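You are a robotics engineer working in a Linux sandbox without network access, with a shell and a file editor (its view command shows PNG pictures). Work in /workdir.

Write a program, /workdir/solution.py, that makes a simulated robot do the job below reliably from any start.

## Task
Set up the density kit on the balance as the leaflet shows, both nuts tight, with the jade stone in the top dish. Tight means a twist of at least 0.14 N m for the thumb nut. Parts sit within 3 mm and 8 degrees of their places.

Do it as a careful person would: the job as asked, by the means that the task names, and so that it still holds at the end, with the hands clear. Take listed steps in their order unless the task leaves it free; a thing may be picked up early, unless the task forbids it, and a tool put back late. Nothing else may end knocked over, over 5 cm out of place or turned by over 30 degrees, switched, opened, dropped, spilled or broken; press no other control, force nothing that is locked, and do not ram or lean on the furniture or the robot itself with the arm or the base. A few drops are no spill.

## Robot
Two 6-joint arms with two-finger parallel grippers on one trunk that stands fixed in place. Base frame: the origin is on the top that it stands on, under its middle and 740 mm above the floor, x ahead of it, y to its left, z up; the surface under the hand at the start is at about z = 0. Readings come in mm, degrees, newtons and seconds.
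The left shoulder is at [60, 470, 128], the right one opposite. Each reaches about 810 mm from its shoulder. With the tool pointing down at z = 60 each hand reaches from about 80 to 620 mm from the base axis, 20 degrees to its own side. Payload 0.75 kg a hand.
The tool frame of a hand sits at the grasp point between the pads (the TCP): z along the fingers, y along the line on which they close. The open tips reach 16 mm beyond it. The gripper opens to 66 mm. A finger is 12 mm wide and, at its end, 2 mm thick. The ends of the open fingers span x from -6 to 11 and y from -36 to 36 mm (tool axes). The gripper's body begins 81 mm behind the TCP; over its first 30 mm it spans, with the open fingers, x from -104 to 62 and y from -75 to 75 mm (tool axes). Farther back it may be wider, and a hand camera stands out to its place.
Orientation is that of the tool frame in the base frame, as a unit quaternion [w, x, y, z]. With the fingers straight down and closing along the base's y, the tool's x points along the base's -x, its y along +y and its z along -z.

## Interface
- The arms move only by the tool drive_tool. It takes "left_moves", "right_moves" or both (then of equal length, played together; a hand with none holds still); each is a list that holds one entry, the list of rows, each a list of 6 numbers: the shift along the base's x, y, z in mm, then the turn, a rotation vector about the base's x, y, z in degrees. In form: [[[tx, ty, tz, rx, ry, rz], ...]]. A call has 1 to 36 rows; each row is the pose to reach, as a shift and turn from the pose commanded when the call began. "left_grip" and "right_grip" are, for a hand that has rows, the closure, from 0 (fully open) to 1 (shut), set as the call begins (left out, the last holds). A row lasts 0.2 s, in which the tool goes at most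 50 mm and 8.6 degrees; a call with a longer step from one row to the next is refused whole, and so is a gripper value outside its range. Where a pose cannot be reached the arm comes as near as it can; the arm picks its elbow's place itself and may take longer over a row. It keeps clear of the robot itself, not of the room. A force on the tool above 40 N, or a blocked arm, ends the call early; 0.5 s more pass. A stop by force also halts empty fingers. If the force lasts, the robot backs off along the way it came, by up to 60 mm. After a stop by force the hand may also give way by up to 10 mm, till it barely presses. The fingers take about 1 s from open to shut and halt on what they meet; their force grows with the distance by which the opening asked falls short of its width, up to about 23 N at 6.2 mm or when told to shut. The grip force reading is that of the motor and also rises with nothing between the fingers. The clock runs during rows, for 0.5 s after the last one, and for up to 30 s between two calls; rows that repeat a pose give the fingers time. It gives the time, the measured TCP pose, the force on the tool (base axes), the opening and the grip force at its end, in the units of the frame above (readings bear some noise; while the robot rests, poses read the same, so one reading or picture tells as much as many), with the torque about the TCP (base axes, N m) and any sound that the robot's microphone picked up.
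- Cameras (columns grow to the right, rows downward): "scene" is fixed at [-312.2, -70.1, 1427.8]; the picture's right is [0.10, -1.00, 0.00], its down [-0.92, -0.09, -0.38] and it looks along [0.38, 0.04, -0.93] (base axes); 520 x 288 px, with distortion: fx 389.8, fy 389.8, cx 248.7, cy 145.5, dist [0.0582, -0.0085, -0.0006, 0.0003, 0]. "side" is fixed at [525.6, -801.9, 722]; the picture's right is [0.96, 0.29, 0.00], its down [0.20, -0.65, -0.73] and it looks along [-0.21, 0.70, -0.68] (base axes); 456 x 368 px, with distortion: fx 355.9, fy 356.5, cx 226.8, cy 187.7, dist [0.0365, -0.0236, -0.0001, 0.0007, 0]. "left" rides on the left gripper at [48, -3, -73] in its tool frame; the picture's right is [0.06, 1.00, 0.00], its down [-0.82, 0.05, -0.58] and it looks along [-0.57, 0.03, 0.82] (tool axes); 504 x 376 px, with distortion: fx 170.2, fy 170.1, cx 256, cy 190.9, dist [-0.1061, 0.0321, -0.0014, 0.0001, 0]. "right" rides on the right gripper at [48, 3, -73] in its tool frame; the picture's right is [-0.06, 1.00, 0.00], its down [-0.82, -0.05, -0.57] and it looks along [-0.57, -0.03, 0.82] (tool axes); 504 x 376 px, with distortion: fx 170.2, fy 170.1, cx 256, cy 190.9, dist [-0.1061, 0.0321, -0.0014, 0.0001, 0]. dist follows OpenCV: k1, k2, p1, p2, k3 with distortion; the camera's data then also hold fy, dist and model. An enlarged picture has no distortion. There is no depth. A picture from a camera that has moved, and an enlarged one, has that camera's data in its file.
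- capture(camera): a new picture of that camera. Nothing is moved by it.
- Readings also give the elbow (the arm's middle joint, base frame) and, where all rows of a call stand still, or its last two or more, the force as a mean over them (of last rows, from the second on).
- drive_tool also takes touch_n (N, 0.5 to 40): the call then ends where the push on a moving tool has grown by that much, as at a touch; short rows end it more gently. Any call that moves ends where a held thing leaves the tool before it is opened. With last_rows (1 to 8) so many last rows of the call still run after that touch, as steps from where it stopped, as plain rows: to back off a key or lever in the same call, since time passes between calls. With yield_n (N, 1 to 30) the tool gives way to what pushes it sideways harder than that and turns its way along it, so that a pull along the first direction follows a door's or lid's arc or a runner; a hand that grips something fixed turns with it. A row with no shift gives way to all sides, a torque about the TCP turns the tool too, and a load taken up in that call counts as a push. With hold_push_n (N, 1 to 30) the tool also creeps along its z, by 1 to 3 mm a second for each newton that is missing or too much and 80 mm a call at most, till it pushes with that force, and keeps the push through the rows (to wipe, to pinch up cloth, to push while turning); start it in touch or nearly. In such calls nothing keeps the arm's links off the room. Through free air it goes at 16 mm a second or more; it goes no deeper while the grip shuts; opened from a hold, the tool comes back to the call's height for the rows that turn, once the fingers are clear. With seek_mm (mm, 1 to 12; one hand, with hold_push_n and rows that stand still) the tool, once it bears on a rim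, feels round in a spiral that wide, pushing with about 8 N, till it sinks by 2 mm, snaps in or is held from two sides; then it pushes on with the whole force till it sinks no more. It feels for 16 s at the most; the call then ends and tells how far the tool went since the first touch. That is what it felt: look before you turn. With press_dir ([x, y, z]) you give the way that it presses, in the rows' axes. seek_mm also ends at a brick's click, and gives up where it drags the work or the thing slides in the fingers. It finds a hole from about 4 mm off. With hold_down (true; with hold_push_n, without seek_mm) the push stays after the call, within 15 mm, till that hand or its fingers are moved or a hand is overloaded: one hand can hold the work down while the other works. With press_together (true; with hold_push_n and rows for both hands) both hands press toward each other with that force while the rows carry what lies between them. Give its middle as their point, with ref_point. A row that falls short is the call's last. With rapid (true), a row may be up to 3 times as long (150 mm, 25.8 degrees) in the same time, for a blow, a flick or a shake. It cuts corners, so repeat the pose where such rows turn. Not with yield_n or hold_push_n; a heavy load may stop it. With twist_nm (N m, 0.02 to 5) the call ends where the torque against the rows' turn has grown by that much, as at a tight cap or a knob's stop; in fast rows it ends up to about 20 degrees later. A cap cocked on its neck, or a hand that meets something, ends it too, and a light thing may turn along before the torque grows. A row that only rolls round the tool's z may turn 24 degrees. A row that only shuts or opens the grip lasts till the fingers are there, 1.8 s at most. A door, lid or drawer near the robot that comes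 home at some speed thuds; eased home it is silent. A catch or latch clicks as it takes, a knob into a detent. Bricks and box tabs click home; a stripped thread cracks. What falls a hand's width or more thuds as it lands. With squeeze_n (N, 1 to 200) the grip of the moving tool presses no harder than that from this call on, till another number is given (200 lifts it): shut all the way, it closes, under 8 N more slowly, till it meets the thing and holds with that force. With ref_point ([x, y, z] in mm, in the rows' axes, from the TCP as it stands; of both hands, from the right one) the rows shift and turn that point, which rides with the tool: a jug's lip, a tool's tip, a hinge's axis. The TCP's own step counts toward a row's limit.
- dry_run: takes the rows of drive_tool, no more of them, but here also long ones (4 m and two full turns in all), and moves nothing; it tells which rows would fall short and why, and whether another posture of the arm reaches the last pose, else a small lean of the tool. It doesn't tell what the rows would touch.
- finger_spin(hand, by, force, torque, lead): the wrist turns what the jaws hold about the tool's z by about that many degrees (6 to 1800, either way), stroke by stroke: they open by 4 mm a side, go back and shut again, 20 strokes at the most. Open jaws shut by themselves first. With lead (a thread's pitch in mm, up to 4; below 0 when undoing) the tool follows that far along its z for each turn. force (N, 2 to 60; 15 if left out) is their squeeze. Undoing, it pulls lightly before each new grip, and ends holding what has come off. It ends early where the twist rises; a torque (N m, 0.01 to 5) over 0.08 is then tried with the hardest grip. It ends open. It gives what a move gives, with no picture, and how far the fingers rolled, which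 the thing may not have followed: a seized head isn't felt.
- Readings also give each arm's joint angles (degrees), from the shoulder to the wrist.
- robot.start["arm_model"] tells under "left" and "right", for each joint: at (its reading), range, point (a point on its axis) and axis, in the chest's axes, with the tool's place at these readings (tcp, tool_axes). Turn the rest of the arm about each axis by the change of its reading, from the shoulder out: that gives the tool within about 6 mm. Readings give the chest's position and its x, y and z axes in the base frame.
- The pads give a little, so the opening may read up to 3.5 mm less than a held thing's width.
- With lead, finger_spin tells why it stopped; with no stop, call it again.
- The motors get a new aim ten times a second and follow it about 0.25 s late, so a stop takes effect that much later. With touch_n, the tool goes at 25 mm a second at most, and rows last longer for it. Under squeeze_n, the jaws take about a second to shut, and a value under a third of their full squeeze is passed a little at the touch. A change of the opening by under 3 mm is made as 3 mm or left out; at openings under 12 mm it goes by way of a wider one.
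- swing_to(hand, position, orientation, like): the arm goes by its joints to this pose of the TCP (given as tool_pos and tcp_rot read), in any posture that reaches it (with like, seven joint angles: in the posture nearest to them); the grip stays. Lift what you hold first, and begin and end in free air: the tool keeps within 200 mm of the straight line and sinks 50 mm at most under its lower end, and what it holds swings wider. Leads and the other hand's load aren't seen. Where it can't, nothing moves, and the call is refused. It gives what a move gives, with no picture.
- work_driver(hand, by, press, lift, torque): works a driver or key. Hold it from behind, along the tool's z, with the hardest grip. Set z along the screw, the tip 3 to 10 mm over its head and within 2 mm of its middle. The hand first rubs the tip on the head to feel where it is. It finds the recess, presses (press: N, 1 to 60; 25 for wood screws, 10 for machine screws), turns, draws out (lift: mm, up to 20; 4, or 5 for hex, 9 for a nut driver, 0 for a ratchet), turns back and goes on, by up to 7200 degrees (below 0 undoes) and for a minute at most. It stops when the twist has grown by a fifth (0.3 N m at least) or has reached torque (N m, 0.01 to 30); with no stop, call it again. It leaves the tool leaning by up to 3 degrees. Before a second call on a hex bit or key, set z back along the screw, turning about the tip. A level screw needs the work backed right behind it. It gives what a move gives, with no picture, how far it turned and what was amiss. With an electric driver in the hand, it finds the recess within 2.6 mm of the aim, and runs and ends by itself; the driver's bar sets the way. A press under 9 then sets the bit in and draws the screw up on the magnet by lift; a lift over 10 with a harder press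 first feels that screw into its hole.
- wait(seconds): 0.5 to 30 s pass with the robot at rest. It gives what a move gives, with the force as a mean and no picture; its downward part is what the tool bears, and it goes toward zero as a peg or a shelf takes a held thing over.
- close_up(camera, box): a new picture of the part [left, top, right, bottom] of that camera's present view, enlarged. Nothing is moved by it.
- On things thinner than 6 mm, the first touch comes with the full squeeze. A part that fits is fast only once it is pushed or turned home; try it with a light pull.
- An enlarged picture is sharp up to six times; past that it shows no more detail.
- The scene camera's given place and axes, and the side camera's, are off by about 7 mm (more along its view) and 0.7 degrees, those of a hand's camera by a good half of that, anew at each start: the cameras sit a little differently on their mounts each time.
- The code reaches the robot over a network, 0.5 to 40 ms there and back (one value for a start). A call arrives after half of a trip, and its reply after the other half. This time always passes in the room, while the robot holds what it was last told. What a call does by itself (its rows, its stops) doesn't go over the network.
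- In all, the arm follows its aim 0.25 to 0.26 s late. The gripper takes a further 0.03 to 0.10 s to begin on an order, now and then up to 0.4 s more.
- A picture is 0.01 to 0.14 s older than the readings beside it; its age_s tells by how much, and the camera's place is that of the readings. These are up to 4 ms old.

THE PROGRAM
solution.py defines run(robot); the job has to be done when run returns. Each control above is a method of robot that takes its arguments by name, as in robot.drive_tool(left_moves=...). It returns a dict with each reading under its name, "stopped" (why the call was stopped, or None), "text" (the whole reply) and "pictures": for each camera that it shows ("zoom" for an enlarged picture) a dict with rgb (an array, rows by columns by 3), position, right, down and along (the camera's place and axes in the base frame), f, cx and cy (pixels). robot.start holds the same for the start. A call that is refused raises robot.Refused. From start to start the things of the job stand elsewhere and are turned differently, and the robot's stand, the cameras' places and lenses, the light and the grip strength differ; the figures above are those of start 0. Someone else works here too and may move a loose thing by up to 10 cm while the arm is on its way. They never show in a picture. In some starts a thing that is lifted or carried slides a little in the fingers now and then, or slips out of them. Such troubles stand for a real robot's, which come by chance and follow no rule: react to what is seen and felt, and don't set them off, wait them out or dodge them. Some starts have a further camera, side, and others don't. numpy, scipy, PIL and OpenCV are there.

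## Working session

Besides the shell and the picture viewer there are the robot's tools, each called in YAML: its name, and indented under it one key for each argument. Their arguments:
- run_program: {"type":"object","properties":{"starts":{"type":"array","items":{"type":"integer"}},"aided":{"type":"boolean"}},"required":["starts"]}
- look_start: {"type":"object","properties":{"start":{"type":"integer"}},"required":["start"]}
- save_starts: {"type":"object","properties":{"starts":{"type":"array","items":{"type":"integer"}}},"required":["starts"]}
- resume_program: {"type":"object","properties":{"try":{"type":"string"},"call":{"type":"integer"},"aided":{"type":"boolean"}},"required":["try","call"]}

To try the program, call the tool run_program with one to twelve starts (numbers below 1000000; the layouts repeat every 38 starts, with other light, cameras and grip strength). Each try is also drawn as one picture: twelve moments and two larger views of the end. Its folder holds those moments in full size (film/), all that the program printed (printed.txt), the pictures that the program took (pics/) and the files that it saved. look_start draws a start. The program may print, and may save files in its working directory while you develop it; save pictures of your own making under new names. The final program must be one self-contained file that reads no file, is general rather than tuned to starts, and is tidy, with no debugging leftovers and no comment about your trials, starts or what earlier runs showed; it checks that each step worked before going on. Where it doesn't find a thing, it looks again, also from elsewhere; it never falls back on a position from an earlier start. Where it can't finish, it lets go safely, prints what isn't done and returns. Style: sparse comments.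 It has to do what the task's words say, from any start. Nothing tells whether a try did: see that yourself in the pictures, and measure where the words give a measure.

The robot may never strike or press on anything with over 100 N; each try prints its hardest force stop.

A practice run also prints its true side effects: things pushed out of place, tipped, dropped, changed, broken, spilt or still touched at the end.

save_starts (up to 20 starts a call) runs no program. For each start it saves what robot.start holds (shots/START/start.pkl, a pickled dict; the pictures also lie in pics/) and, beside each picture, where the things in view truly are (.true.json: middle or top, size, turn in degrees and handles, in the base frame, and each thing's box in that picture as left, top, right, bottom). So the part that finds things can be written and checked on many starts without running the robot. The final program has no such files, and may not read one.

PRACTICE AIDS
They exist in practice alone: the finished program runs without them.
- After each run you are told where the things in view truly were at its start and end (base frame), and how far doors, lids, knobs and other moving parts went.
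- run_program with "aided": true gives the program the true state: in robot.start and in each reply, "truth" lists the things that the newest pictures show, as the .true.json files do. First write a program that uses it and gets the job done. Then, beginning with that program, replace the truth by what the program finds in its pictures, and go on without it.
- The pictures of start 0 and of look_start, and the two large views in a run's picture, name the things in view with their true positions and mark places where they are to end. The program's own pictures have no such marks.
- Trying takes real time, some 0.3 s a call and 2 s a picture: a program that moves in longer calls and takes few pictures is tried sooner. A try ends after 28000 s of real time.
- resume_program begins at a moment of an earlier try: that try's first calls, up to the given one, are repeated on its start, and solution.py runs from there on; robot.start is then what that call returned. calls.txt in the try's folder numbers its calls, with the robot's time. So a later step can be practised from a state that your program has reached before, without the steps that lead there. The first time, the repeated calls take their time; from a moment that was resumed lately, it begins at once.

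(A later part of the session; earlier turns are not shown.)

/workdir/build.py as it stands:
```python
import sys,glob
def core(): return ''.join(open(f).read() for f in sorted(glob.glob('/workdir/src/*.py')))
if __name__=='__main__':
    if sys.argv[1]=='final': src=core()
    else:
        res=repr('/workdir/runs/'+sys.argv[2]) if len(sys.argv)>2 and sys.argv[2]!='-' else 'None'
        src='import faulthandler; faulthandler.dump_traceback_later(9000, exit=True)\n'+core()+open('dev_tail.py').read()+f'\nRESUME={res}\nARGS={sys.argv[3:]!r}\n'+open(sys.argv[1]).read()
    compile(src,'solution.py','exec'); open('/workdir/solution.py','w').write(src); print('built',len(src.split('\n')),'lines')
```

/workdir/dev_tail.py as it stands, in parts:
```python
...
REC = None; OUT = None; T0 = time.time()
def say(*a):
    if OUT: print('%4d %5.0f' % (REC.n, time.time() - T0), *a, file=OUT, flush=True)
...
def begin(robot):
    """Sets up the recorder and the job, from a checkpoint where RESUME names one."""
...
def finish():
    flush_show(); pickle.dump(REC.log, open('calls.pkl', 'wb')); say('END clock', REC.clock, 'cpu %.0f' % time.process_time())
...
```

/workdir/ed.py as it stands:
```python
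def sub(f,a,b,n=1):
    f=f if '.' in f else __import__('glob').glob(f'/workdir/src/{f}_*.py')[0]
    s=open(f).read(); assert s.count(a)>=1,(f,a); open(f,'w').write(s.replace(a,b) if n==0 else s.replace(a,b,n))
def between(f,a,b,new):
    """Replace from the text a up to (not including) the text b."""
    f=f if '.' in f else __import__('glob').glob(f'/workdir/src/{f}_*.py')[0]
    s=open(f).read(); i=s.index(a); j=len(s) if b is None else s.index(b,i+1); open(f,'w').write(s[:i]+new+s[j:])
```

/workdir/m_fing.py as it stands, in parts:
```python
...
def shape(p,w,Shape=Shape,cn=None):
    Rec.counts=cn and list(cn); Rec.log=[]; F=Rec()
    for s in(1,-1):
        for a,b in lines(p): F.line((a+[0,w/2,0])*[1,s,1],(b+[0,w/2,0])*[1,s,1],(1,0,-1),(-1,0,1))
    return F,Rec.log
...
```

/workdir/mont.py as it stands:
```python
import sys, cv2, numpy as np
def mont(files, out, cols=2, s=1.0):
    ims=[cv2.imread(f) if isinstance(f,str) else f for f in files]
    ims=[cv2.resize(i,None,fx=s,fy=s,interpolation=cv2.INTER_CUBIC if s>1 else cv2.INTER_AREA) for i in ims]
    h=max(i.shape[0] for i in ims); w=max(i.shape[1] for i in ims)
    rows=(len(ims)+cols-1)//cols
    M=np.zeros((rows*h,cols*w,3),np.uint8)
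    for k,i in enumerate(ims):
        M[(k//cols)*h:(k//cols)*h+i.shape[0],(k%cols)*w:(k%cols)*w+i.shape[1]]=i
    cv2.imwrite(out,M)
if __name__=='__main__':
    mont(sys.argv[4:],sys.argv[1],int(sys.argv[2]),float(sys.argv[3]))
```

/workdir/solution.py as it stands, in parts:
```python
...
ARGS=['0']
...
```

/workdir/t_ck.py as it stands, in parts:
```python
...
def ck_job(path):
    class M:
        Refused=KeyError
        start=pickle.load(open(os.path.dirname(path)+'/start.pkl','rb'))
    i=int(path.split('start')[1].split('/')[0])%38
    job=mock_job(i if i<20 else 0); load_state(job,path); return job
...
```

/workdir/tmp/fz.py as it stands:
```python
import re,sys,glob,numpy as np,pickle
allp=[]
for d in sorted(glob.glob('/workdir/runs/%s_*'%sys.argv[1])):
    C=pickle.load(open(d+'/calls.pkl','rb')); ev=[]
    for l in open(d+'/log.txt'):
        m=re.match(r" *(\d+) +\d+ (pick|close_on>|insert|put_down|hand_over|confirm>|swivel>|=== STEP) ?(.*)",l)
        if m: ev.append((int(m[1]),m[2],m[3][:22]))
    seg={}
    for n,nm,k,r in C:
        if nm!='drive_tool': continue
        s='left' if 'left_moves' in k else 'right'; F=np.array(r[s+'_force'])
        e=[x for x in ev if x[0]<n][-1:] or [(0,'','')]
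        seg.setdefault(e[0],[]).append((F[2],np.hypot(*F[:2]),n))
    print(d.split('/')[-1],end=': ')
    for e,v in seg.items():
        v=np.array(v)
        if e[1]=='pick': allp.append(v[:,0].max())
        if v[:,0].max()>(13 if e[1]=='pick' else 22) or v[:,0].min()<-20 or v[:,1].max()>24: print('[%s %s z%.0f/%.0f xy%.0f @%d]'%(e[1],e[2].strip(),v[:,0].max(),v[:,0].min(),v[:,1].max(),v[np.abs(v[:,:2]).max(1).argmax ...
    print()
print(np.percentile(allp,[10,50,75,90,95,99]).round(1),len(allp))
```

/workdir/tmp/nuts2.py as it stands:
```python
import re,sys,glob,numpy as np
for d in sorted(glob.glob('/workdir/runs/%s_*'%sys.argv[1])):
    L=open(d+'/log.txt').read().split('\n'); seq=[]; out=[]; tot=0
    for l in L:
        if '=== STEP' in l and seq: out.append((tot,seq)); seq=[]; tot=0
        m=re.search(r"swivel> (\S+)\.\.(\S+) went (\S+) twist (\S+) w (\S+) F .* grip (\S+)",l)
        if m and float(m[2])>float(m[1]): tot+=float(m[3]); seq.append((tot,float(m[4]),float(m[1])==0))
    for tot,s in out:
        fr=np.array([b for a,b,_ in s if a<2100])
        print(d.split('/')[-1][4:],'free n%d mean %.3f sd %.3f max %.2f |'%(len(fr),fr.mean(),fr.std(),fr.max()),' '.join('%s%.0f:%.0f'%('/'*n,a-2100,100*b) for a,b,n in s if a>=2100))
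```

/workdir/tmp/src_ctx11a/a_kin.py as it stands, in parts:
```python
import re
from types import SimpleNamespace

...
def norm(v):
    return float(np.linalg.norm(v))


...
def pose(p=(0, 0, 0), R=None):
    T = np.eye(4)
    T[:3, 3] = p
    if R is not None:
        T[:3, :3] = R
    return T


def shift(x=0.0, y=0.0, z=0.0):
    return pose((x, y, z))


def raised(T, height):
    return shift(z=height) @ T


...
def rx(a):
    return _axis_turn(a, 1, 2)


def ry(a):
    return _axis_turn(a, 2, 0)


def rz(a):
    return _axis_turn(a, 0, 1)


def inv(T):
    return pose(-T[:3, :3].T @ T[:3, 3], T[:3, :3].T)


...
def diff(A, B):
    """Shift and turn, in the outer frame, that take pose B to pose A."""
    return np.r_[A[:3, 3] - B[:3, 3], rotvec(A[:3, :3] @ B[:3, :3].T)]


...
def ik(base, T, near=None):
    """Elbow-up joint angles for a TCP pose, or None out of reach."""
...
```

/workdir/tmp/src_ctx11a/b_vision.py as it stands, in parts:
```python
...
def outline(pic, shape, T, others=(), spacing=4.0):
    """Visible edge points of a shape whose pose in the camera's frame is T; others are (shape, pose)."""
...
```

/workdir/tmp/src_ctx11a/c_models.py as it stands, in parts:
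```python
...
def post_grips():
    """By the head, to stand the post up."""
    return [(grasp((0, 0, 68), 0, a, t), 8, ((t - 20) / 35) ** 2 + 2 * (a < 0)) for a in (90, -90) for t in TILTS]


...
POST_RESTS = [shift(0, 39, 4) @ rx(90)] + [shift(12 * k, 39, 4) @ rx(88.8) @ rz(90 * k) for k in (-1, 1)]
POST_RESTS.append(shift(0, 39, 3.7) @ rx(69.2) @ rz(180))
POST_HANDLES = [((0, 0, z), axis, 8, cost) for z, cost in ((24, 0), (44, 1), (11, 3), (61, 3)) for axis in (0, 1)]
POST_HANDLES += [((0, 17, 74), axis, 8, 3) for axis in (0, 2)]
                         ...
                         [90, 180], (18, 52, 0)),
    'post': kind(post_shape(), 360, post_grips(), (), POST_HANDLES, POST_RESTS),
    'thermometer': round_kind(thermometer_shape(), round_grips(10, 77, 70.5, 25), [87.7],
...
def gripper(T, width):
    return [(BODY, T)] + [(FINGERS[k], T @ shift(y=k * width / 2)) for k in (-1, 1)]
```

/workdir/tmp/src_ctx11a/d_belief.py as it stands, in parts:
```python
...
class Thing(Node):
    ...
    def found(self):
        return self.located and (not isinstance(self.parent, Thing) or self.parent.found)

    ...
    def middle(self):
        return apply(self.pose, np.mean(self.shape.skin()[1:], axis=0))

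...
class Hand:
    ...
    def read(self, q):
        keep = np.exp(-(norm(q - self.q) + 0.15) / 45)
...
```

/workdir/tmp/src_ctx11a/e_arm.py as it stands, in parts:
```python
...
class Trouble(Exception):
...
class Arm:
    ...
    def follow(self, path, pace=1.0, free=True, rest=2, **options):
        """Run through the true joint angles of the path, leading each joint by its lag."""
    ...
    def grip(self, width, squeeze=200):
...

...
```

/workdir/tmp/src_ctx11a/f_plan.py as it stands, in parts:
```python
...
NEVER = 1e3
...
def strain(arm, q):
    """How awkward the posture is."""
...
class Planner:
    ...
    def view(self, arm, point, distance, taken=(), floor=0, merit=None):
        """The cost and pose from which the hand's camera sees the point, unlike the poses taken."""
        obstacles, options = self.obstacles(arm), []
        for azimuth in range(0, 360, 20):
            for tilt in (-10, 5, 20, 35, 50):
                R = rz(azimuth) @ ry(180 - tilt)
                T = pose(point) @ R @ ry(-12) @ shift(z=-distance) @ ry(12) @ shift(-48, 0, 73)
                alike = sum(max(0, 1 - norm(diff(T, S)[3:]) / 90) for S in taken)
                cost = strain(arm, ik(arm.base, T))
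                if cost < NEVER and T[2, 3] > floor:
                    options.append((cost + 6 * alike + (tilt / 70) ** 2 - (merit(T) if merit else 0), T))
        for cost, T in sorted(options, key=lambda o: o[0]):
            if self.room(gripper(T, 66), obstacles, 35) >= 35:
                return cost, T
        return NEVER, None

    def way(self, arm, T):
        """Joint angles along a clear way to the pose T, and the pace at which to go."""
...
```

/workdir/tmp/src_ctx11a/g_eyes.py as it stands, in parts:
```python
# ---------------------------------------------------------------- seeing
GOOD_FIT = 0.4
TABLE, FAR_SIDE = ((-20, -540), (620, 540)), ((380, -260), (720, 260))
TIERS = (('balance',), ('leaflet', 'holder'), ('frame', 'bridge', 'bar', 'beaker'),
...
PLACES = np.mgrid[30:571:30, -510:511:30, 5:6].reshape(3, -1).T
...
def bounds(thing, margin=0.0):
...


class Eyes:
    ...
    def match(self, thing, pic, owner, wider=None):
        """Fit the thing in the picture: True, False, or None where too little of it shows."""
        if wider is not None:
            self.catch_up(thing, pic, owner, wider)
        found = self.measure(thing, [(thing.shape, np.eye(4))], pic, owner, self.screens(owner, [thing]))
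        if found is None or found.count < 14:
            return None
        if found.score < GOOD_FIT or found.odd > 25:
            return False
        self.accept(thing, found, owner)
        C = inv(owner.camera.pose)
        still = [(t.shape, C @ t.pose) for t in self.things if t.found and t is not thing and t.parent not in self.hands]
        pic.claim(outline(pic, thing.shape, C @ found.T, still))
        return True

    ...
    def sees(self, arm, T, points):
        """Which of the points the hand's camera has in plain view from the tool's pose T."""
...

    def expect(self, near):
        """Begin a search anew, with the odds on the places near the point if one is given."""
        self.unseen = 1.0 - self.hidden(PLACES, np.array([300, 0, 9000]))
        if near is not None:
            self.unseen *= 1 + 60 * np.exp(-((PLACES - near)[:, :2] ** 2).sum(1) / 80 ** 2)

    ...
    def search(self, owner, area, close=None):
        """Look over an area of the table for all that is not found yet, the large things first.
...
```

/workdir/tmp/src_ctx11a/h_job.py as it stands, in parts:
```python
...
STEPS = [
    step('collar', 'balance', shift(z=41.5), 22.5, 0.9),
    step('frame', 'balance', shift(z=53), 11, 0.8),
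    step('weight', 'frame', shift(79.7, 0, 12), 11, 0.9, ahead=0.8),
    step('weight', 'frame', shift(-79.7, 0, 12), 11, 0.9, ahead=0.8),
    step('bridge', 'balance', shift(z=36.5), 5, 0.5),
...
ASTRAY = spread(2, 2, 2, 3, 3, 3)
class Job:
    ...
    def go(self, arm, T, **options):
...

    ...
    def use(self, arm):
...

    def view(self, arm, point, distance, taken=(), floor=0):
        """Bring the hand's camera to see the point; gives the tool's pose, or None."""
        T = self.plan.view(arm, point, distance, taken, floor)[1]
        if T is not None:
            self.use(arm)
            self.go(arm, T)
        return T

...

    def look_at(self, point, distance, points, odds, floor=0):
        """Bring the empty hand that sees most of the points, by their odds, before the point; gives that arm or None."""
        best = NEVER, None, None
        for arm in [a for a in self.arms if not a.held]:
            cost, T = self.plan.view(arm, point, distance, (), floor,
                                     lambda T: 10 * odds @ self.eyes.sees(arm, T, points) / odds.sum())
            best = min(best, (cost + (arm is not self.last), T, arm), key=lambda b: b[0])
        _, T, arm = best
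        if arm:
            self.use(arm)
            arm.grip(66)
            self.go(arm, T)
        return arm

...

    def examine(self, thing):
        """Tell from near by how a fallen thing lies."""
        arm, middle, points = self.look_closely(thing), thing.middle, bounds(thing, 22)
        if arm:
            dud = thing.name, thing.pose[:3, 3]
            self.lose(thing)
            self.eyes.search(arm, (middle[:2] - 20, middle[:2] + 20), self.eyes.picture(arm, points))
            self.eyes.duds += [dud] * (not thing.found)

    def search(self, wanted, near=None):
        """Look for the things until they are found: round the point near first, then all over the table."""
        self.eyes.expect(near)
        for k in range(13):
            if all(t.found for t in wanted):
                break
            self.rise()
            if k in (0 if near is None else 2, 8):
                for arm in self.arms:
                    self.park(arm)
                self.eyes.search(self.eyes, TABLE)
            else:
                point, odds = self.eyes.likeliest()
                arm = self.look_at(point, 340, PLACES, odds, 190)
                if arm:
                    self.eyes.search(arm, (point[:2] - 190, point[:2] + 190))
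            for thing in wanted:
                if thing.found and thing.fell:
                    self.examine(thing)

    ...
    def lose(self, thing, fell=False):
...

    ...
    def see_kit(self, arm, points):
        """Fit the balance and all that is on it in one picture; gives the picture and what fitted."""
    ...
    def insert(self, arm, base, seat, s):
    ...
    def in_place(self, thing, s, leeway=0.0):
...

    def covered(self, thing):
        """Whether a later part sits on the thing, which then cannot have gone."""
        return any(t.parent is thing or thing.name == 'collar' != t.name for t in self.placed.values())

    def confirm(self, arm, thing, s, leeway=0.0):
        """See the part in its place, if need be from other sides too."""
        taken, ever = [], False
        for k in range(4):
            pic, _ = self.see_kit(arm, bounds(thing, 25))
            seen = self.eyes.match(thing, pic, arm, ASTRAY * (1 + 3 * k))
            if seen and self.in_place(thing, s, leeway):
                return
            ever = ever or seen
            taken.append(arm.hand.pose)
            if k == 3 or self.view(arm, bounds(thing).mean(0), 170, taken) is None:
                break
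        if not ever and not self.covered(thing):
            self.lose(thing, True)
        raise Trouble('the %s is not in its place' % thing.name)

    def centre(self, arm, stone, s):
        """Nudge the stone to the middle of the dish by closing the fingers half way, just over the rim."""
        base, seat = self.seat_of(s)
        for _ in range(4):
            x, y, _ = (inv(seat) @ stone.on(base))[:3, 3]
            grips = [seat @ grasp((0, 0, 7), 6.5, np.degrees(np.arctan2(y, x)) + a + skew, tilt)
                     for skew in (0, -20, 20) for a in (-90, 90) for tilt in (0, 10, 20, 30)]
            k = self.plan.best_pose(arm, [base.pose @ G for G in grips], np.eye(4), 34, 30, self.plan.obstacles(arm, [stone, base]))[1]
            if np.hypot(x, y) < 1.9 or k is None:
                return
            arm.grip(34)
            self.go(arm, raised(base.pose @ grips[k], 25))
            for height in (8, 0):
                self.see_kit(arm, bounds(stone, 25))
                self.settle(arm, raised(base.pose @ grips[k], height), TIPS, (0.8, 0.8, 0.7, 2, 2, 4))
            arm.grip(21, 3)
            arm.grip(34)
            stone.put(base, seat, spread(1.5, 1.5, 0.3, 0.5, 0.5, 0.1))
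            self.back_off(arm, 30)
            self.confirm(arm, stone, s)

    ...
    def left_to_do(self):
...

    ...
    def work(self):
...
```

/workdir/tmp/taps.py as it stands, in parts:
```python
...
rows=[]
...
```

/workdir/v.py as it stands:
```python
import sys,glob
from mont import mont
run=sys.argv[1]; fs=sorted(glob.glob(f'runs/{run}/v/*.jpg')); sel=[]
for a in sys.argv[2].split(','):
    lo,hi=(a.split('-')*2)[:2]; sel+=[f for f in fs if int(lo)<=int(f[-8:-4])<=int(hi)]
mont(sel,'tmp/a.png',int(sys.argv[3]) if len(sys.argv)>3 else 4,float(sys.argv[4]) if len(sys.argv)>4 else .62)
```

```bash
cd /workdir && python3 tmp/fz.py 033 | cut -c1-300; python3 tmp/taps.py 033 16 | awk 'NF>11' | cut -c1-150; python3 tmp/taps.py 033 30 | awk '{n[$1]++; s[$1]+=NF-5} END{for(k in n) printf "%s %.1f  ",k,s[k]/n[k]}'; echo; python3 tmp/nuts2.py 033 | cut -c1-220
```

```text
033_start38: [pick right dish tilt 20 q [ z13/2 xy4 @621] 
033_start39: 
033_start40: 
033_start43: [pick right beaker tilt 35 q z32/-6 xy7 @773] 
033_start44: [pick right post tilt 35 q [ z13/0 xy5 @286] 
033_start45: 
033_start48: [pick right post tilt 0 q [ z14/-5 xy2 @418] 
033_start49: 
033_start50: 
033_start52: 
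033_start54: 
033_start56: [pick right dish tilt 0 q [ z17/3 xy5 @842] 
[ 3.6  5.9  7.7 10.  11.8 14.9] 173
weigh 50 l e102 @151 4:2 -2:3 -2:5 -2:4 -2:6 -1:5 -2:6 -1:6 -0:6 -1:5 -0:8 0:7 -0:6 -2:5 -1:5 -1:4
bridg 48 l e72 @275 0:1 3:1 -2:14 S-1:2 -2:12 0:-1 -6:2
post 38 l e45 @267 10:3 0:5 -0:5 -9:2 S-14:13 -14:2 -14:6
post 44 l e45 @308 6:3 0:6 -1:3 -11:2 S-13:6 -13:8 -14:6
post 50 l e57 @467 -0:5 1:10 0:14 -6:4 S-11:16 -14:3 S-14:2 -14:11 -14:10
post 54 l e59 @351 1:2 3:1 -0:7 5:2 4:2 -5:5 S-8:10 -7:10 -8:13 -11:12 S-14:5 -15:9 S-15:-1
therm 56 r e101 @402 3:3 -5:4 2:3 -0:16 -0:14 1:14 3:3 -4:4 S-68:7
bar 39 l e56 @610 3:5 -0:6 -0:6 -0:7 -0:8 0:8 0:8 0:8 0:8 -0:10 -0:10 0:8 0:8 0:10 -11:4 S-22:5
bar 50 l e67 @548 6:2 2:4 3:3 0:6 5:3 -9:2 S-22:9
dish 2.8  weigh 4.6  nut 3.2  colla 3.2  frame 3.4  therm 4.3  beake 2.7  hange 3.2  post 6.0  bar 4.8  bridg 3.2  
start38 free n10 mean -0.005 sd 0.029 max 0.03 | /10:7 23:-0 36:4 49:3 62:5 75:10 81:4 93:15 99:17 105:25 111:16 117:12 123:8 129:12 135:24
start38 free n7 mean 0.040 sd 0.024 max 0.07 | /10:5 23:3 36:5 49:6 62:7 75:8 88:23 94:25
start39 free n12 mean 0.037 sd 0.024 max 0.07 | /10:8 /23:3 36:6 49:5 62:5 75:17 81:20 87:18 93:16 99:12 105:13 111:24
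start39 free n7 mean 0.040 sd 0.029 max 0.08 | /12:1 25:5 38:2 51:3 64:4 77:11 83:13 89:22 95:19 101:16 107:9 114:7 119:14 125:20
start40 free n13 mean 0.035 sd 0.038 max 0.11 | /1:8 /14:4 27:2 40:4 53:11 59:-1 72:7 85:14 91:16 97:19 103:27 109:27
start40 free n7 mean 0.034 sd 0.009 max 0.05 | /10:7 23:3 36:4 49:3 62:5 75:13 81:19 87:22 93:19 99:17 105:12 111:6 117:19
start44 free n15 mean -0.038 sd 0.044 max 0.04 | /11:-1 24:1 37:-4 50:-10 63:2 76:2 89:-5 100:4 /113:11 119:12 125:15 131:19 137:19 143:17 149:6 162:18 168:23 174:17 180:13 186:15 192:4 198:20
start44 free n7 mean 0.021 sd 0.018 max 0.05 | /9:1 22:5 35:0 48:5 61:9 74:19 80:20 86:25 92:17
start45 free n16 mean 0.008 sd 0.054 max 0.10 | /11:-3 19:-1 /32:4 45:5 58:9 64:6 77:13 83:16 89:19 95:26 101:27
start45 free n7 mean 0.046 sd 0.028 max 0.09 | /11:5 24:4 37:5 50:6 63:11 69:13 75:10 80:17 86:20 92:25
start48 free n10 mean 0.036 sd 0.029 max 0.08 | /11:3 24:2 37:4 45:3 /58:6 71:9 83:16 89:23 95:21 101:15 107:9 113:9 118:18
start48 free n7 mean 0.039 sd 0.026 max 0.07 | /12:1 25:3 38:1 51:0 64:10 70:17 76:8 89:15 95:21 101:25
start49 free n14 mean 0.036 sd 0.018 max 0.08 | /0:1 /13:5 26:0 39:1 52:8 65:3 78:11 84:17 90:24 96:28
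start49 free n20 mean -0.011 sd 0.049 max 0.13 | /7:2 20:-3 33:7 46:6 51:16 /64:5 77:3 90:17 96:16 102:20 108:19 114:8 127:19 133:31
start52 free n14 mean 0.059 sd 0.025 max 0.13 | /13:4 26:3 39:11 45:3 58:9 71:16 75:15 /87:13 93:19 99:25 105:25
start52 free n7 mean 0.007 sd 0.023 max 0.06 | /11:4 24:-1 37:-0 50:-0 62:8 75:15 81:21 87:26
start54 free n7 mean 0.027 sd 0.013 max 0.04 | /11:4 24:6 37:5 50:5 63:8 76:14 82:21 89:18 95:9 101:8 107:8 113:16 119:16 125:7 131:8 137:5 143:16 149:18
start54 free n7 mean 0.029 sd 0.028 max 0.08 | /10:3 23:1 36:-1 49:1 62:5 75:2 88:15 94:18 100:25 106:22
start56 free n7 mean 0.024 sd 0.023 max 0.04 | /10:8 23:2 36:3 49:3 62:2 75:8 88:8 101:18 107:19 113:16 119:16 125:7 137:25 143:16 150:15 156:3 162:9 168:20
start56 free n7 mean 0.021 sd 0.021 max 0.04 | /10:5 23:2 36:4 49:4 62:6 75:14 81:18 87:20 93:24 99:14 105:10 112:8 118:14 123:23
```

```bash
cd /workdir && awk '$1>=362 && $1<=386' runs/033_start48/log.txt | cut -c1-140; grep "FOUND post" runs/033_start48/log.txt; python3 v.py 033_start48 366-384 4 .5
```

```text
 362  1018   FOUND post right 0.77 [ 350. -353.    5.] yaw 52 lean 69
 362  1018 searched right missing []
 363  1033 pick right post tilt 20 q [  9.  16. 114.  16.  65.  39.]
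 366  1040     CATCH UP post 0.31 -> 0.43 n111 [-1.91  1.14 -6.14  0.31 -2.08  3.37]
 366  1040     fit post 0.43 n114 odd 0.8 [ 0.35 -0.73  0.49 -0.51 -0.39 -0.17]
 368  1043     fit post 0.43 n185 odd 2.4 [ 0.52  0.29  0.39  0.08 -0.46  0.32]
 368  1043 settle> True [-0.48 -0.74 -0.6   0.02 -0.14 -0.42]
 370  1046     fit post 0.41 n162 odd 7.5 [ 1.35  0.18 -1.22 -0.03 -0.46 -0.51]
 371  1048 settle> True [-0.    0.02  0.64 -0.09 -0.06 -0.23]
 371  1048 close_on [ 0.25 -0.03 -0.6  -0.04 -0.09  0.23]
 372  1049 close_on> width 7.1
 374  1054     CATCH UP post 0.50 -> 0.66 n112 [ -0.21  -2.48   1.29 -13.25   0.51   0.43]
 374  1054     fit post 0.72 n113 odd 4.3 [-0.07 -2.54  1.15 -4.91  0.01  0.68]
 374  1054 hand_over [400.    57.12 109.41]
 377  1070     CATCH UP post 0.71 -> 0.79 n113 [-0.13  2.53  2.44 -2.73  0.02  0.71]
 377  1070     fit post 0.80 n116 odd 0.2 [-0.1   0.2   0.03  0.04  0.08  0.19]
 379  1081     fit post 0.36 n143 odd 2.5 [-3.54  0.23 -1.33 -0.07  0.56  0.17]
 381  1086     fit post 0.39 n177 odd 4.5 [-3.44 -0.78 -1.76 -0.76  0.51 -0.22]
 384  1101 TROUBLE Trouble('the left hand does not see the post') hand_over<fetch<mount<advance
 384  1101 CHECKPOINT 6_384 call 384
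 384  1101 === STEP (6, 'post') clock 509.1
 385  1101     fit post 0.78 n118 odd 0.1 [ 0.    0.38 -0.1   0.45 -0.02  0.02]
 385  1101 stow post
 385  1102 put_down [ 431.17 -420.12    3.74]
  60   243   FOUND post scene 0.65 [ 507. -228.    5.] yaw -103 lean 69
 362  1018   FOUND post right 0.77 [ 350. -353.    5.] yaw 52 lean 69
 405  1162   FOUND post right 0.71 [ 391. -406.    4.] yaw 1 lean 89
 408  1174   FOUND post right 0.71 [ 391. -408.    3.] yaw 0 lean 89
```

View /workdir/tmp/a.png

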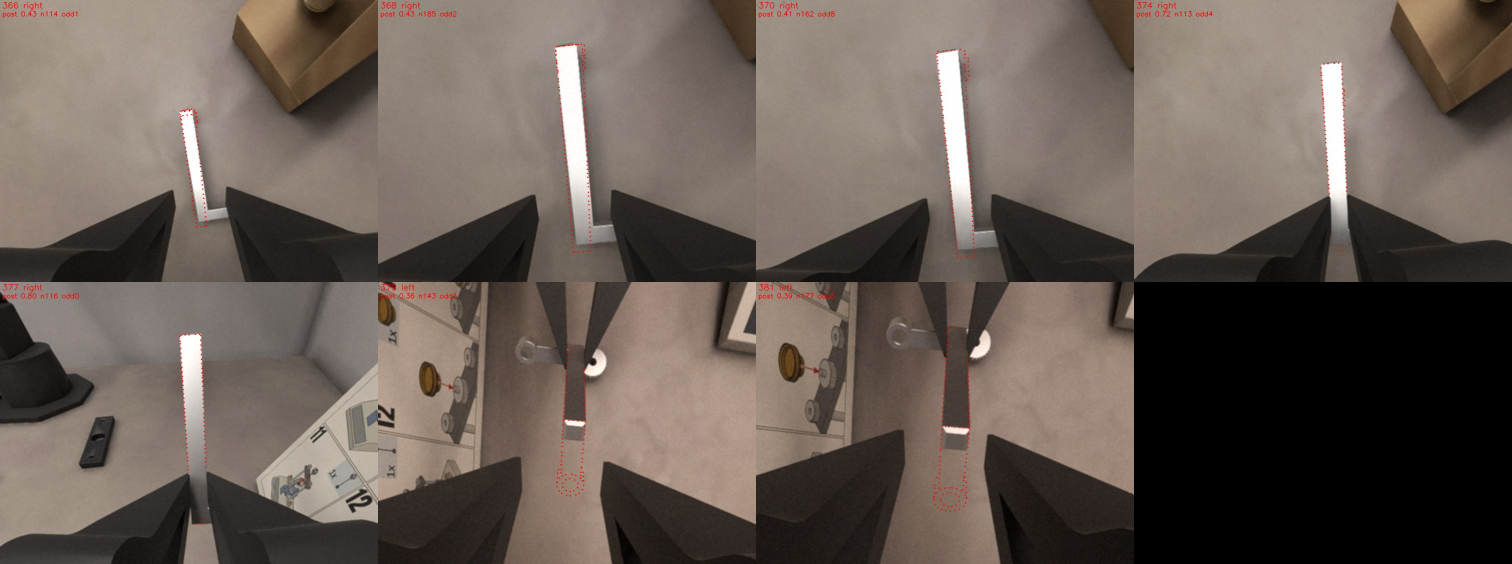

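```bash
cd /workdir && cat > tmp/e11d.py <<'EOF'
import sys; sys.path.insert(0,'/workdir')
from ed import *
sub('c',"POST_RESTS.append(shift(0, 39, 3.7) @ rx(69.2) @ rz(180))\n","")
sub('c',"post_grips(), (), POST_HANDLES","post_grips(), [rx(69.2) @ rz(180)], POST_HANDLES")
between('f',"        for azimuth in range(0, 360, 20):\n            for tilt in (-10, 5, 20, 35, 50):","        for cost, T in sorted(options","""        for azimuth, tilt, farther in product(range(0, 360, 20), (-10, 5, 20, 35, 50), (0, 50, 110)):
            T = pose(point) @ rz(azimuth) @ ry(168 - tilt) @ shift(z=-distance - farther) @ ry(12) @ shift(-48, 0, 73)
            alike = sum(max(0, 1 - norm(diff(T, S)[3:]) / 90) for S in taken)
            cost = strain(arm, ik(arm.base, T))
            if cost < NEVER and T[2, 3] > floor:
                options.append((cost + 6 * alike + (tilt / 70) ** 2 + farther / 14 - (merit(arm, T) if merit else 0), T))
""")
sub('a',"from types import","from itertools import product\nfrom types import")
between('h',"    def look_at(self","    def examine(self",'''    def look_at(self, point, distance, share, taken=(), floor=0):
        """Bring the empty hand before the point that sees the greatest share(arm, pose); gives that arm or None."""
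        best = NEVER, None, None
        for arm in [a for a in self.arms if not a.held]:
            cost, T = self.plan.view(arm, point, distance, taken, floor, lambda *view: 10 * share(*view))
            best = min(best, (cost + (arm is not self.last), T, arm), key=lambda b: b[0])
        _, T, arm = best
        if arm:
            self.use(arm)
            arm.grip(66)
            self.go(arm, T)
        return arm

    def look_closely(self, thing, taken=()):
        distance = 130 + np.ptp(bounds(thing), axis=0).max() / 2
        return self.look_at(thing.middle, distance, lambda arm, T: self.eyes.shows(arm, T, thing), taken)

''')
sub('h',"""                arm = self.look_at(point, 340, PLACES, odds, 190)
                if arm:
                    self.eyes.search(arm, (point[:2] - 190, point[:2] + 190))
""","""                arm = self.look_at(point, 340, lambda arm, T: odds @ self.eyes.sees(arm, T, PLACES) / odds.sum(), (), 190)
                if arm:
                    self.eyes.search(arm, np.clip((point[:2] - 190, point[:2] + 190), *TABLE))
""")
sub('g',"((-20, -540), (620, 540))","((-20, -560), (630, 560))")
sub('g','''    def expect(self, near):''','''    def shows(self, arm, T, thing):
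        """The share of the thing's outline that the hand's camera sees from the tool's pose T."""
        B = inv(T @ arm.camera.local)
        screens = [(t.shape, t.pose) for t in self.things if t.found and t is not thing] + gripper(T, 66)[1:]
        seen, whole = (len(outline(arm.wide, thing.shape, B @ thing.pose, [(s, B @ S) for s, S in others], 2).w)
                       for others in (screens, ()))
        return seen / max(whole, 1)

    def expect(self, near):''')
sub('g',"if found.score < GOOD_FIT or found.odd > 25:","if found.score < (GLASS_FIT if thing.shape.clear else GOOD_FIT) or found.odd > 25:")
sub('g',"GOOD_FIT = 0.4\n","GOOD_FIT, GLASS_FIT = 0.4, 0.33\n")
between('h',"    def covered(self","    def centre(self",'''    def covered(self, thing):
        """Whether a later part sits on or over the thing, which then cannot have gone."""
        over = {'collar': 'frame', 'beaker': 'post'}.get(thing.name)
        return any(t.parent is thing or t.name == over for t in self.placed.values())

    def confirm(self, arm, thing, s):
        """See the part in its place, if need be from other sides too."""
        taken, ever = [], False
        while arm:
            pic, _ = self.see_kit(arm, bounds(thing, 25))
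            seen = self.eyes.match(thing, pic, arm, ASTRAY * (1 + 3 * len(taken)))
            if seen and self.in_place(thing, s):
                return
            ever = ever or seen
            taken.append(arm.hand.pose)
            arm = len(taken) < 4 and self.look_closely(thing, taken)
        if not ever and not self.covered(thing):
            self.lose(thing, True)
        raise Trouble('the %s is not in its place' % thing.name)

''')
sub('h',"""            arm.grip(34)
            self.go(arm, raised(base.pose @ grips[k], 25))""","""            self.use(arm)
            arm.grip(34)
            self.go(arm, raised(base.pose @ grips[k], 25))""")
EOF
python3 tmp/e11d.py && head -16 src/a_kin.py && cat t_ck.py && ls runs/033_start43/ck* runs/033_start50/ck* | tr '\n' ' '
```

```text
import re
from itertools import product
from types import SimpleNamespace

import cv2
import numpy as np
from scipy.spatial import ConvexHull
from scipy.spatial.transform import Rotation

# ---------------------------------------------------------------- poses (4x4, mm and degrees)
UP = np.array([0.0, 0.0, 1.0])


def unit(v):
    v = np.asarray(v, float)
    return v / np.maximum(np.linalg.norm(v, axis=-1, keepdims=True), 1e-12)
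exec(open('t_plan.py').read().split("if __name__")[0])
def ck_job(path):
    class M:
        Refused=KeyError
        start=pickle.load(open(os.path.dirname(path)+'/start.pkl','rb'))
    i=int(path.split('start')[1].split('/')[0])%38
    job=mock_job(i if i<20 else 0); load_state(job,path); return job
if __name__=='__main__':
    job=ck_job(sys.argv[1]); k0=job.left_to_do()[0]
    print([(t.name,t.pose[:2,3].round(0).tolist(),round(yaw_of(t.pose))) for t in job.things if t.parent is None])
    for name in('holds','stopover','meeting'):
        def w(*a,f=getattr(job.plan,name),name=name):
            r=f(*a)
            if name=='holds': print(name,sorted((round(c,1),k[0].side[0],k[1]) for k,(c,_) in r.items())[:8].__repr__().replace('np.float64',''))
            if name=='stopover': print(name,r[0])
            return r
        setattr(job.plan,name,w)
    print(job.part_for(STEPS[k0]).pose)
    try: job.mount(k0)
    except Trouble as e: print(e)
    print(job.txt)
runs/033_start43/ck_0_66.pkl runs/033_start43/ck_1_123.pkl runs/033_start43/ck_2_153.pkl runs/033_start43/ck_3_181.pkl runs/033_start43/ck_4_228.pkl runs/033_start43/ck_5_253.pkl runs/033_start43/ck_5_280.pkl runs/033_start43/ck_5_334.pkl runs/033_start43/ck_5_436.pkl runs/033_start43/ck_5_535.pkl runs/033_start43/ck_5_639.pkl runs/033_start43/ck_5_774.pkl runs/033_start50/ck_0_45.pkl runs/033_start50/ck_1_108.pkl runs/033_start50/ck_2_136.pkl runs/033_start50/ck_3_212.pkl runs/033_start50/ck_4_297.pkl runs/033_start50/ck_5_1045.pkl runs/033_start50/ck_5_1160.pkl runs/033_start50/ck_5_338.pkl runs/033_start50/ck_5_575.pkl runs/033_start50/ck_5_689.pkl runs/033_start50/ck_5_810.pkl runs/033_start50/ck_5_924.pkl runs/033_start50/ck_6_436.pkl runs/033_start50/ck_7_496.pkl runs/033_start50/ck_8_535.pkl runs/033_start50/ck_9_572.pkl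 
```

```bash
cd /workdir && cat > tmp/t_view.py <<'EOF'
exec(open('t_ck.py').read().split("\nif __name__")[0])
for path in sys.argv[1:]:
    path=glob.glob(path)[0]; job=ck_job(path); out=[]; t0=time.time()
    for k,t in job.placed.items():
        if t.name in('collar','frame','bridge','bar'): continue
        taken=[job.last.hand.pose]; r=''
        for _ in range(2):
            try: arm=job.look_closely(t,taken)
            except Trouble as e: r+=' T!'+str(e)[-12:]; break
            if not arm: r+=' None'; break
            T=arm.hand.pose; taken.append(T); r+=' %s%.0f/d%.0f'%(arm.side[0],100*job.eyes.shows(arm,T,t),norm(t.middle-arm.camera.pose[:3,3]))
        out.append(t.name[:4]+r)
    print(path[5:],'%.0fs'%(time.time()-t0),' | '.join(out),flush=True)
EOF
timeout 560 python3 tmp/t_view.py 'runs/033_start50/ck_9_572.pkl' 'runs/033_start38/ck_14_*' 'runs/033_start54/ck_14_*' 'runs/033_start49/ck_6_*'
```

```text
033_start50/ck_9_572.pkl 11s weig l86/d144 l86/d130 | weig r86/d155 r91/d208 | beak r81/d211 r66/d216 | post r75/d156 r53/d222 | ther r80/d231 l79/d215
033_start38/ck_14_676.pkl 22s weig l89/d147 l86/d148 | weig r86/d133 r89/d181 | beak r76/d210 r70/d210 | post r73/d162 r62/d273 | ther r74/d213 r84/d214 | nut l100/d153 l96/d150 | nut r100/d134 r100/d126 | hang r75/d232 r77/d226 | dish r100/d138 r93/d145 | jade r100/d141 r100/d130
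033_start54/ck_14_884.pkl 25s weig r85/d153 r100/d260 | weig r91/d198 l99/d189 | beak r80/d221 r78/d222 | post l72/d166 l73/d165 | ther r81/d228 r79/d227 | nut r100/d149 r100/d151 | nut r100/d146 r100/d146 | hang r73/d194 l53/d187 | dish r100/d156 r100/d155 | jade r100/d149 r100/d150
033_start49/ck_6_304.pkl 8s weig l96/d196 r83/d142 | weig l85/d149 r82/d206 | beak l87/d217 l85/d219
```

```bash
cd /workdir && for f in $(grep -l "left the tool\|is not seen in the hand" runs/0[1-3]*/log.txt); do echo $f $(grep -B400 -m1 "left the tool\|is not seen in the hand" $f | grep "=== STEP" | tail -1 | cut -c12-45) $(grep -m1 "TROUBLE.*\(left the tool\|is not seen in the hand\)" $f | sed 's/.*)//' | cut -c1-60) $(grep -m1 SOUND $f | cut -c12-50); done; ls runs | wc -l; grep -h "TROUBLE" runs/032*/log.txt | cut -c20-110 | sort | uniq -c
```

```text
runs/011_start18/log.txt === STEP 9 nut
runs/011_start4/log.txt === STEP 9 nut
runs/012_start10/log.txt === STEP 1 frame
runs/014_start0/log.txt === STEP (2, 'weight') clock 163.2 slide<draw_out<pick<fetch<mount<advance
runs/014_start13/log.txt === STEP (10, 'nut') clock 1495.5 go<insert<mount<advance
runs/014_start3/log.txt === STEP (10, 'nut') clock 1007.9
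runs/014_start8/log.txt === STEP (9, 'nut') clock 923.6
runs/015_start5/log.txt === STEP (3, 'weight') clock 218.6 slide<draw_out<pick<fetch<mount<advance
runs/015_start9/log.txt === STEP (11, 'hanger') clock 1191 slide<draw_out<pick<fetch<mount<advance
runs/016_start5/log.txt === STEP (1, 'frame') clock 138.5 see_held<draw_out<pick<fetch<mount<advance
runs/029_start16/log.txt === STEP (13, 'jade') clock 0 slide<draw_out<pick<fetch<mount<advance
runs/032_start17/log.txt === STEP (10, 'nut') clock 928.9
runs/033_start56/log.txt === STEP (12, 'dish') clock 1249.5 go<insert<mount<advance SOUND ['heard: thud']
104
      2 Trouble('no grip brings the beaker to its place') fetch<mount<advance
      1 Trouble('no grip brings the post to its place') fetch<mount<advance
      1 Trouble('the beaker does not go in') insert<mount<advance
      1 Trouble('the beaker is not where it was') still_there<pick<fetch<mount<advance
      1 Trouble('the dish does not go in') insert<mount<advance
      1 Trouble('the jade is not where it was') still_there<pick<fetch<mount<advance
      1 Trouble('the right arm does not reach that far') line<slide<draw_out<insert<mount<advance
      1 Trouble('the right arm was stopped: stopped in row 10 (right hand): the force on the tool p
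      1 Trouble('the thermometer has been moved') pick<fetch<mount<advance
      1 Trouble('the weight is not in its place') confirm<mount<advance
      1 Trouble('the weight is not where it was') still_there<pick<fetch<mount<advance
```

```bash
cd /workdir && cat > main_d.py <<'EOF'

def run(robot):
    """Practice: lets go of some parts on the way, to exercise the rescue."""
    global STOP_AT
    job, st = begin(robot)
    STOP_AT = int(ARGS[0]) or 99
    rng = np.random.default_rng(int(abs(sum(REC.start['left_tool_pos']) + sum(REC.start['pictures']['scene']['position'])) * 100) + int(ARGS[1]))
    plan = {k: rng.uniform(-0.3, 0.55) for k in range(14) if rng.random() < float(ARGS[2])}
    if len(ARGS) > 3: plan = eval(ARGS[3])
    say('DROP PLAN', {'%d %s' % (k, STEPS[k].name): round(f, 2) for k, f in plan.items()})
    insert = job.insert
    def insert_(arm, base, seat, s):
        k = job.left_to_do()[0]
        if k in plan and s is STEPS[k]:
            f = plan.pop(k)
            if f > 0.05:
                path, pace = job.plan.way(arm, job.over(arm, base, seat, s.gate + 22))
                arm.follow(path[:max(1, int(f * len(path)))], pace)
            say('DROPPING', s.name, 'at', arm.held.middle.round(0), 'low %.0f' % bounds(arm.held)[:, 2].min())
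            arm.grip(min(66, arm.width + 6)); arm.grip(0)
            raise Trouble('let go on purpose')
        return insert(arm, base, seat, s)
    job.insert = insert_
    try:
        job.work()
    except Exception:
        say(traceback.format_exc()); print(traceback.format_exc()[-300:])
    print('left', job.left_to_do(), 'clock', REC.clock)
    finish()
EOF
python3 build.py main_d.py - 0 1 0.36 && cp -r src tmp/src_ctx11b
```

```text
built 2735 lines
```

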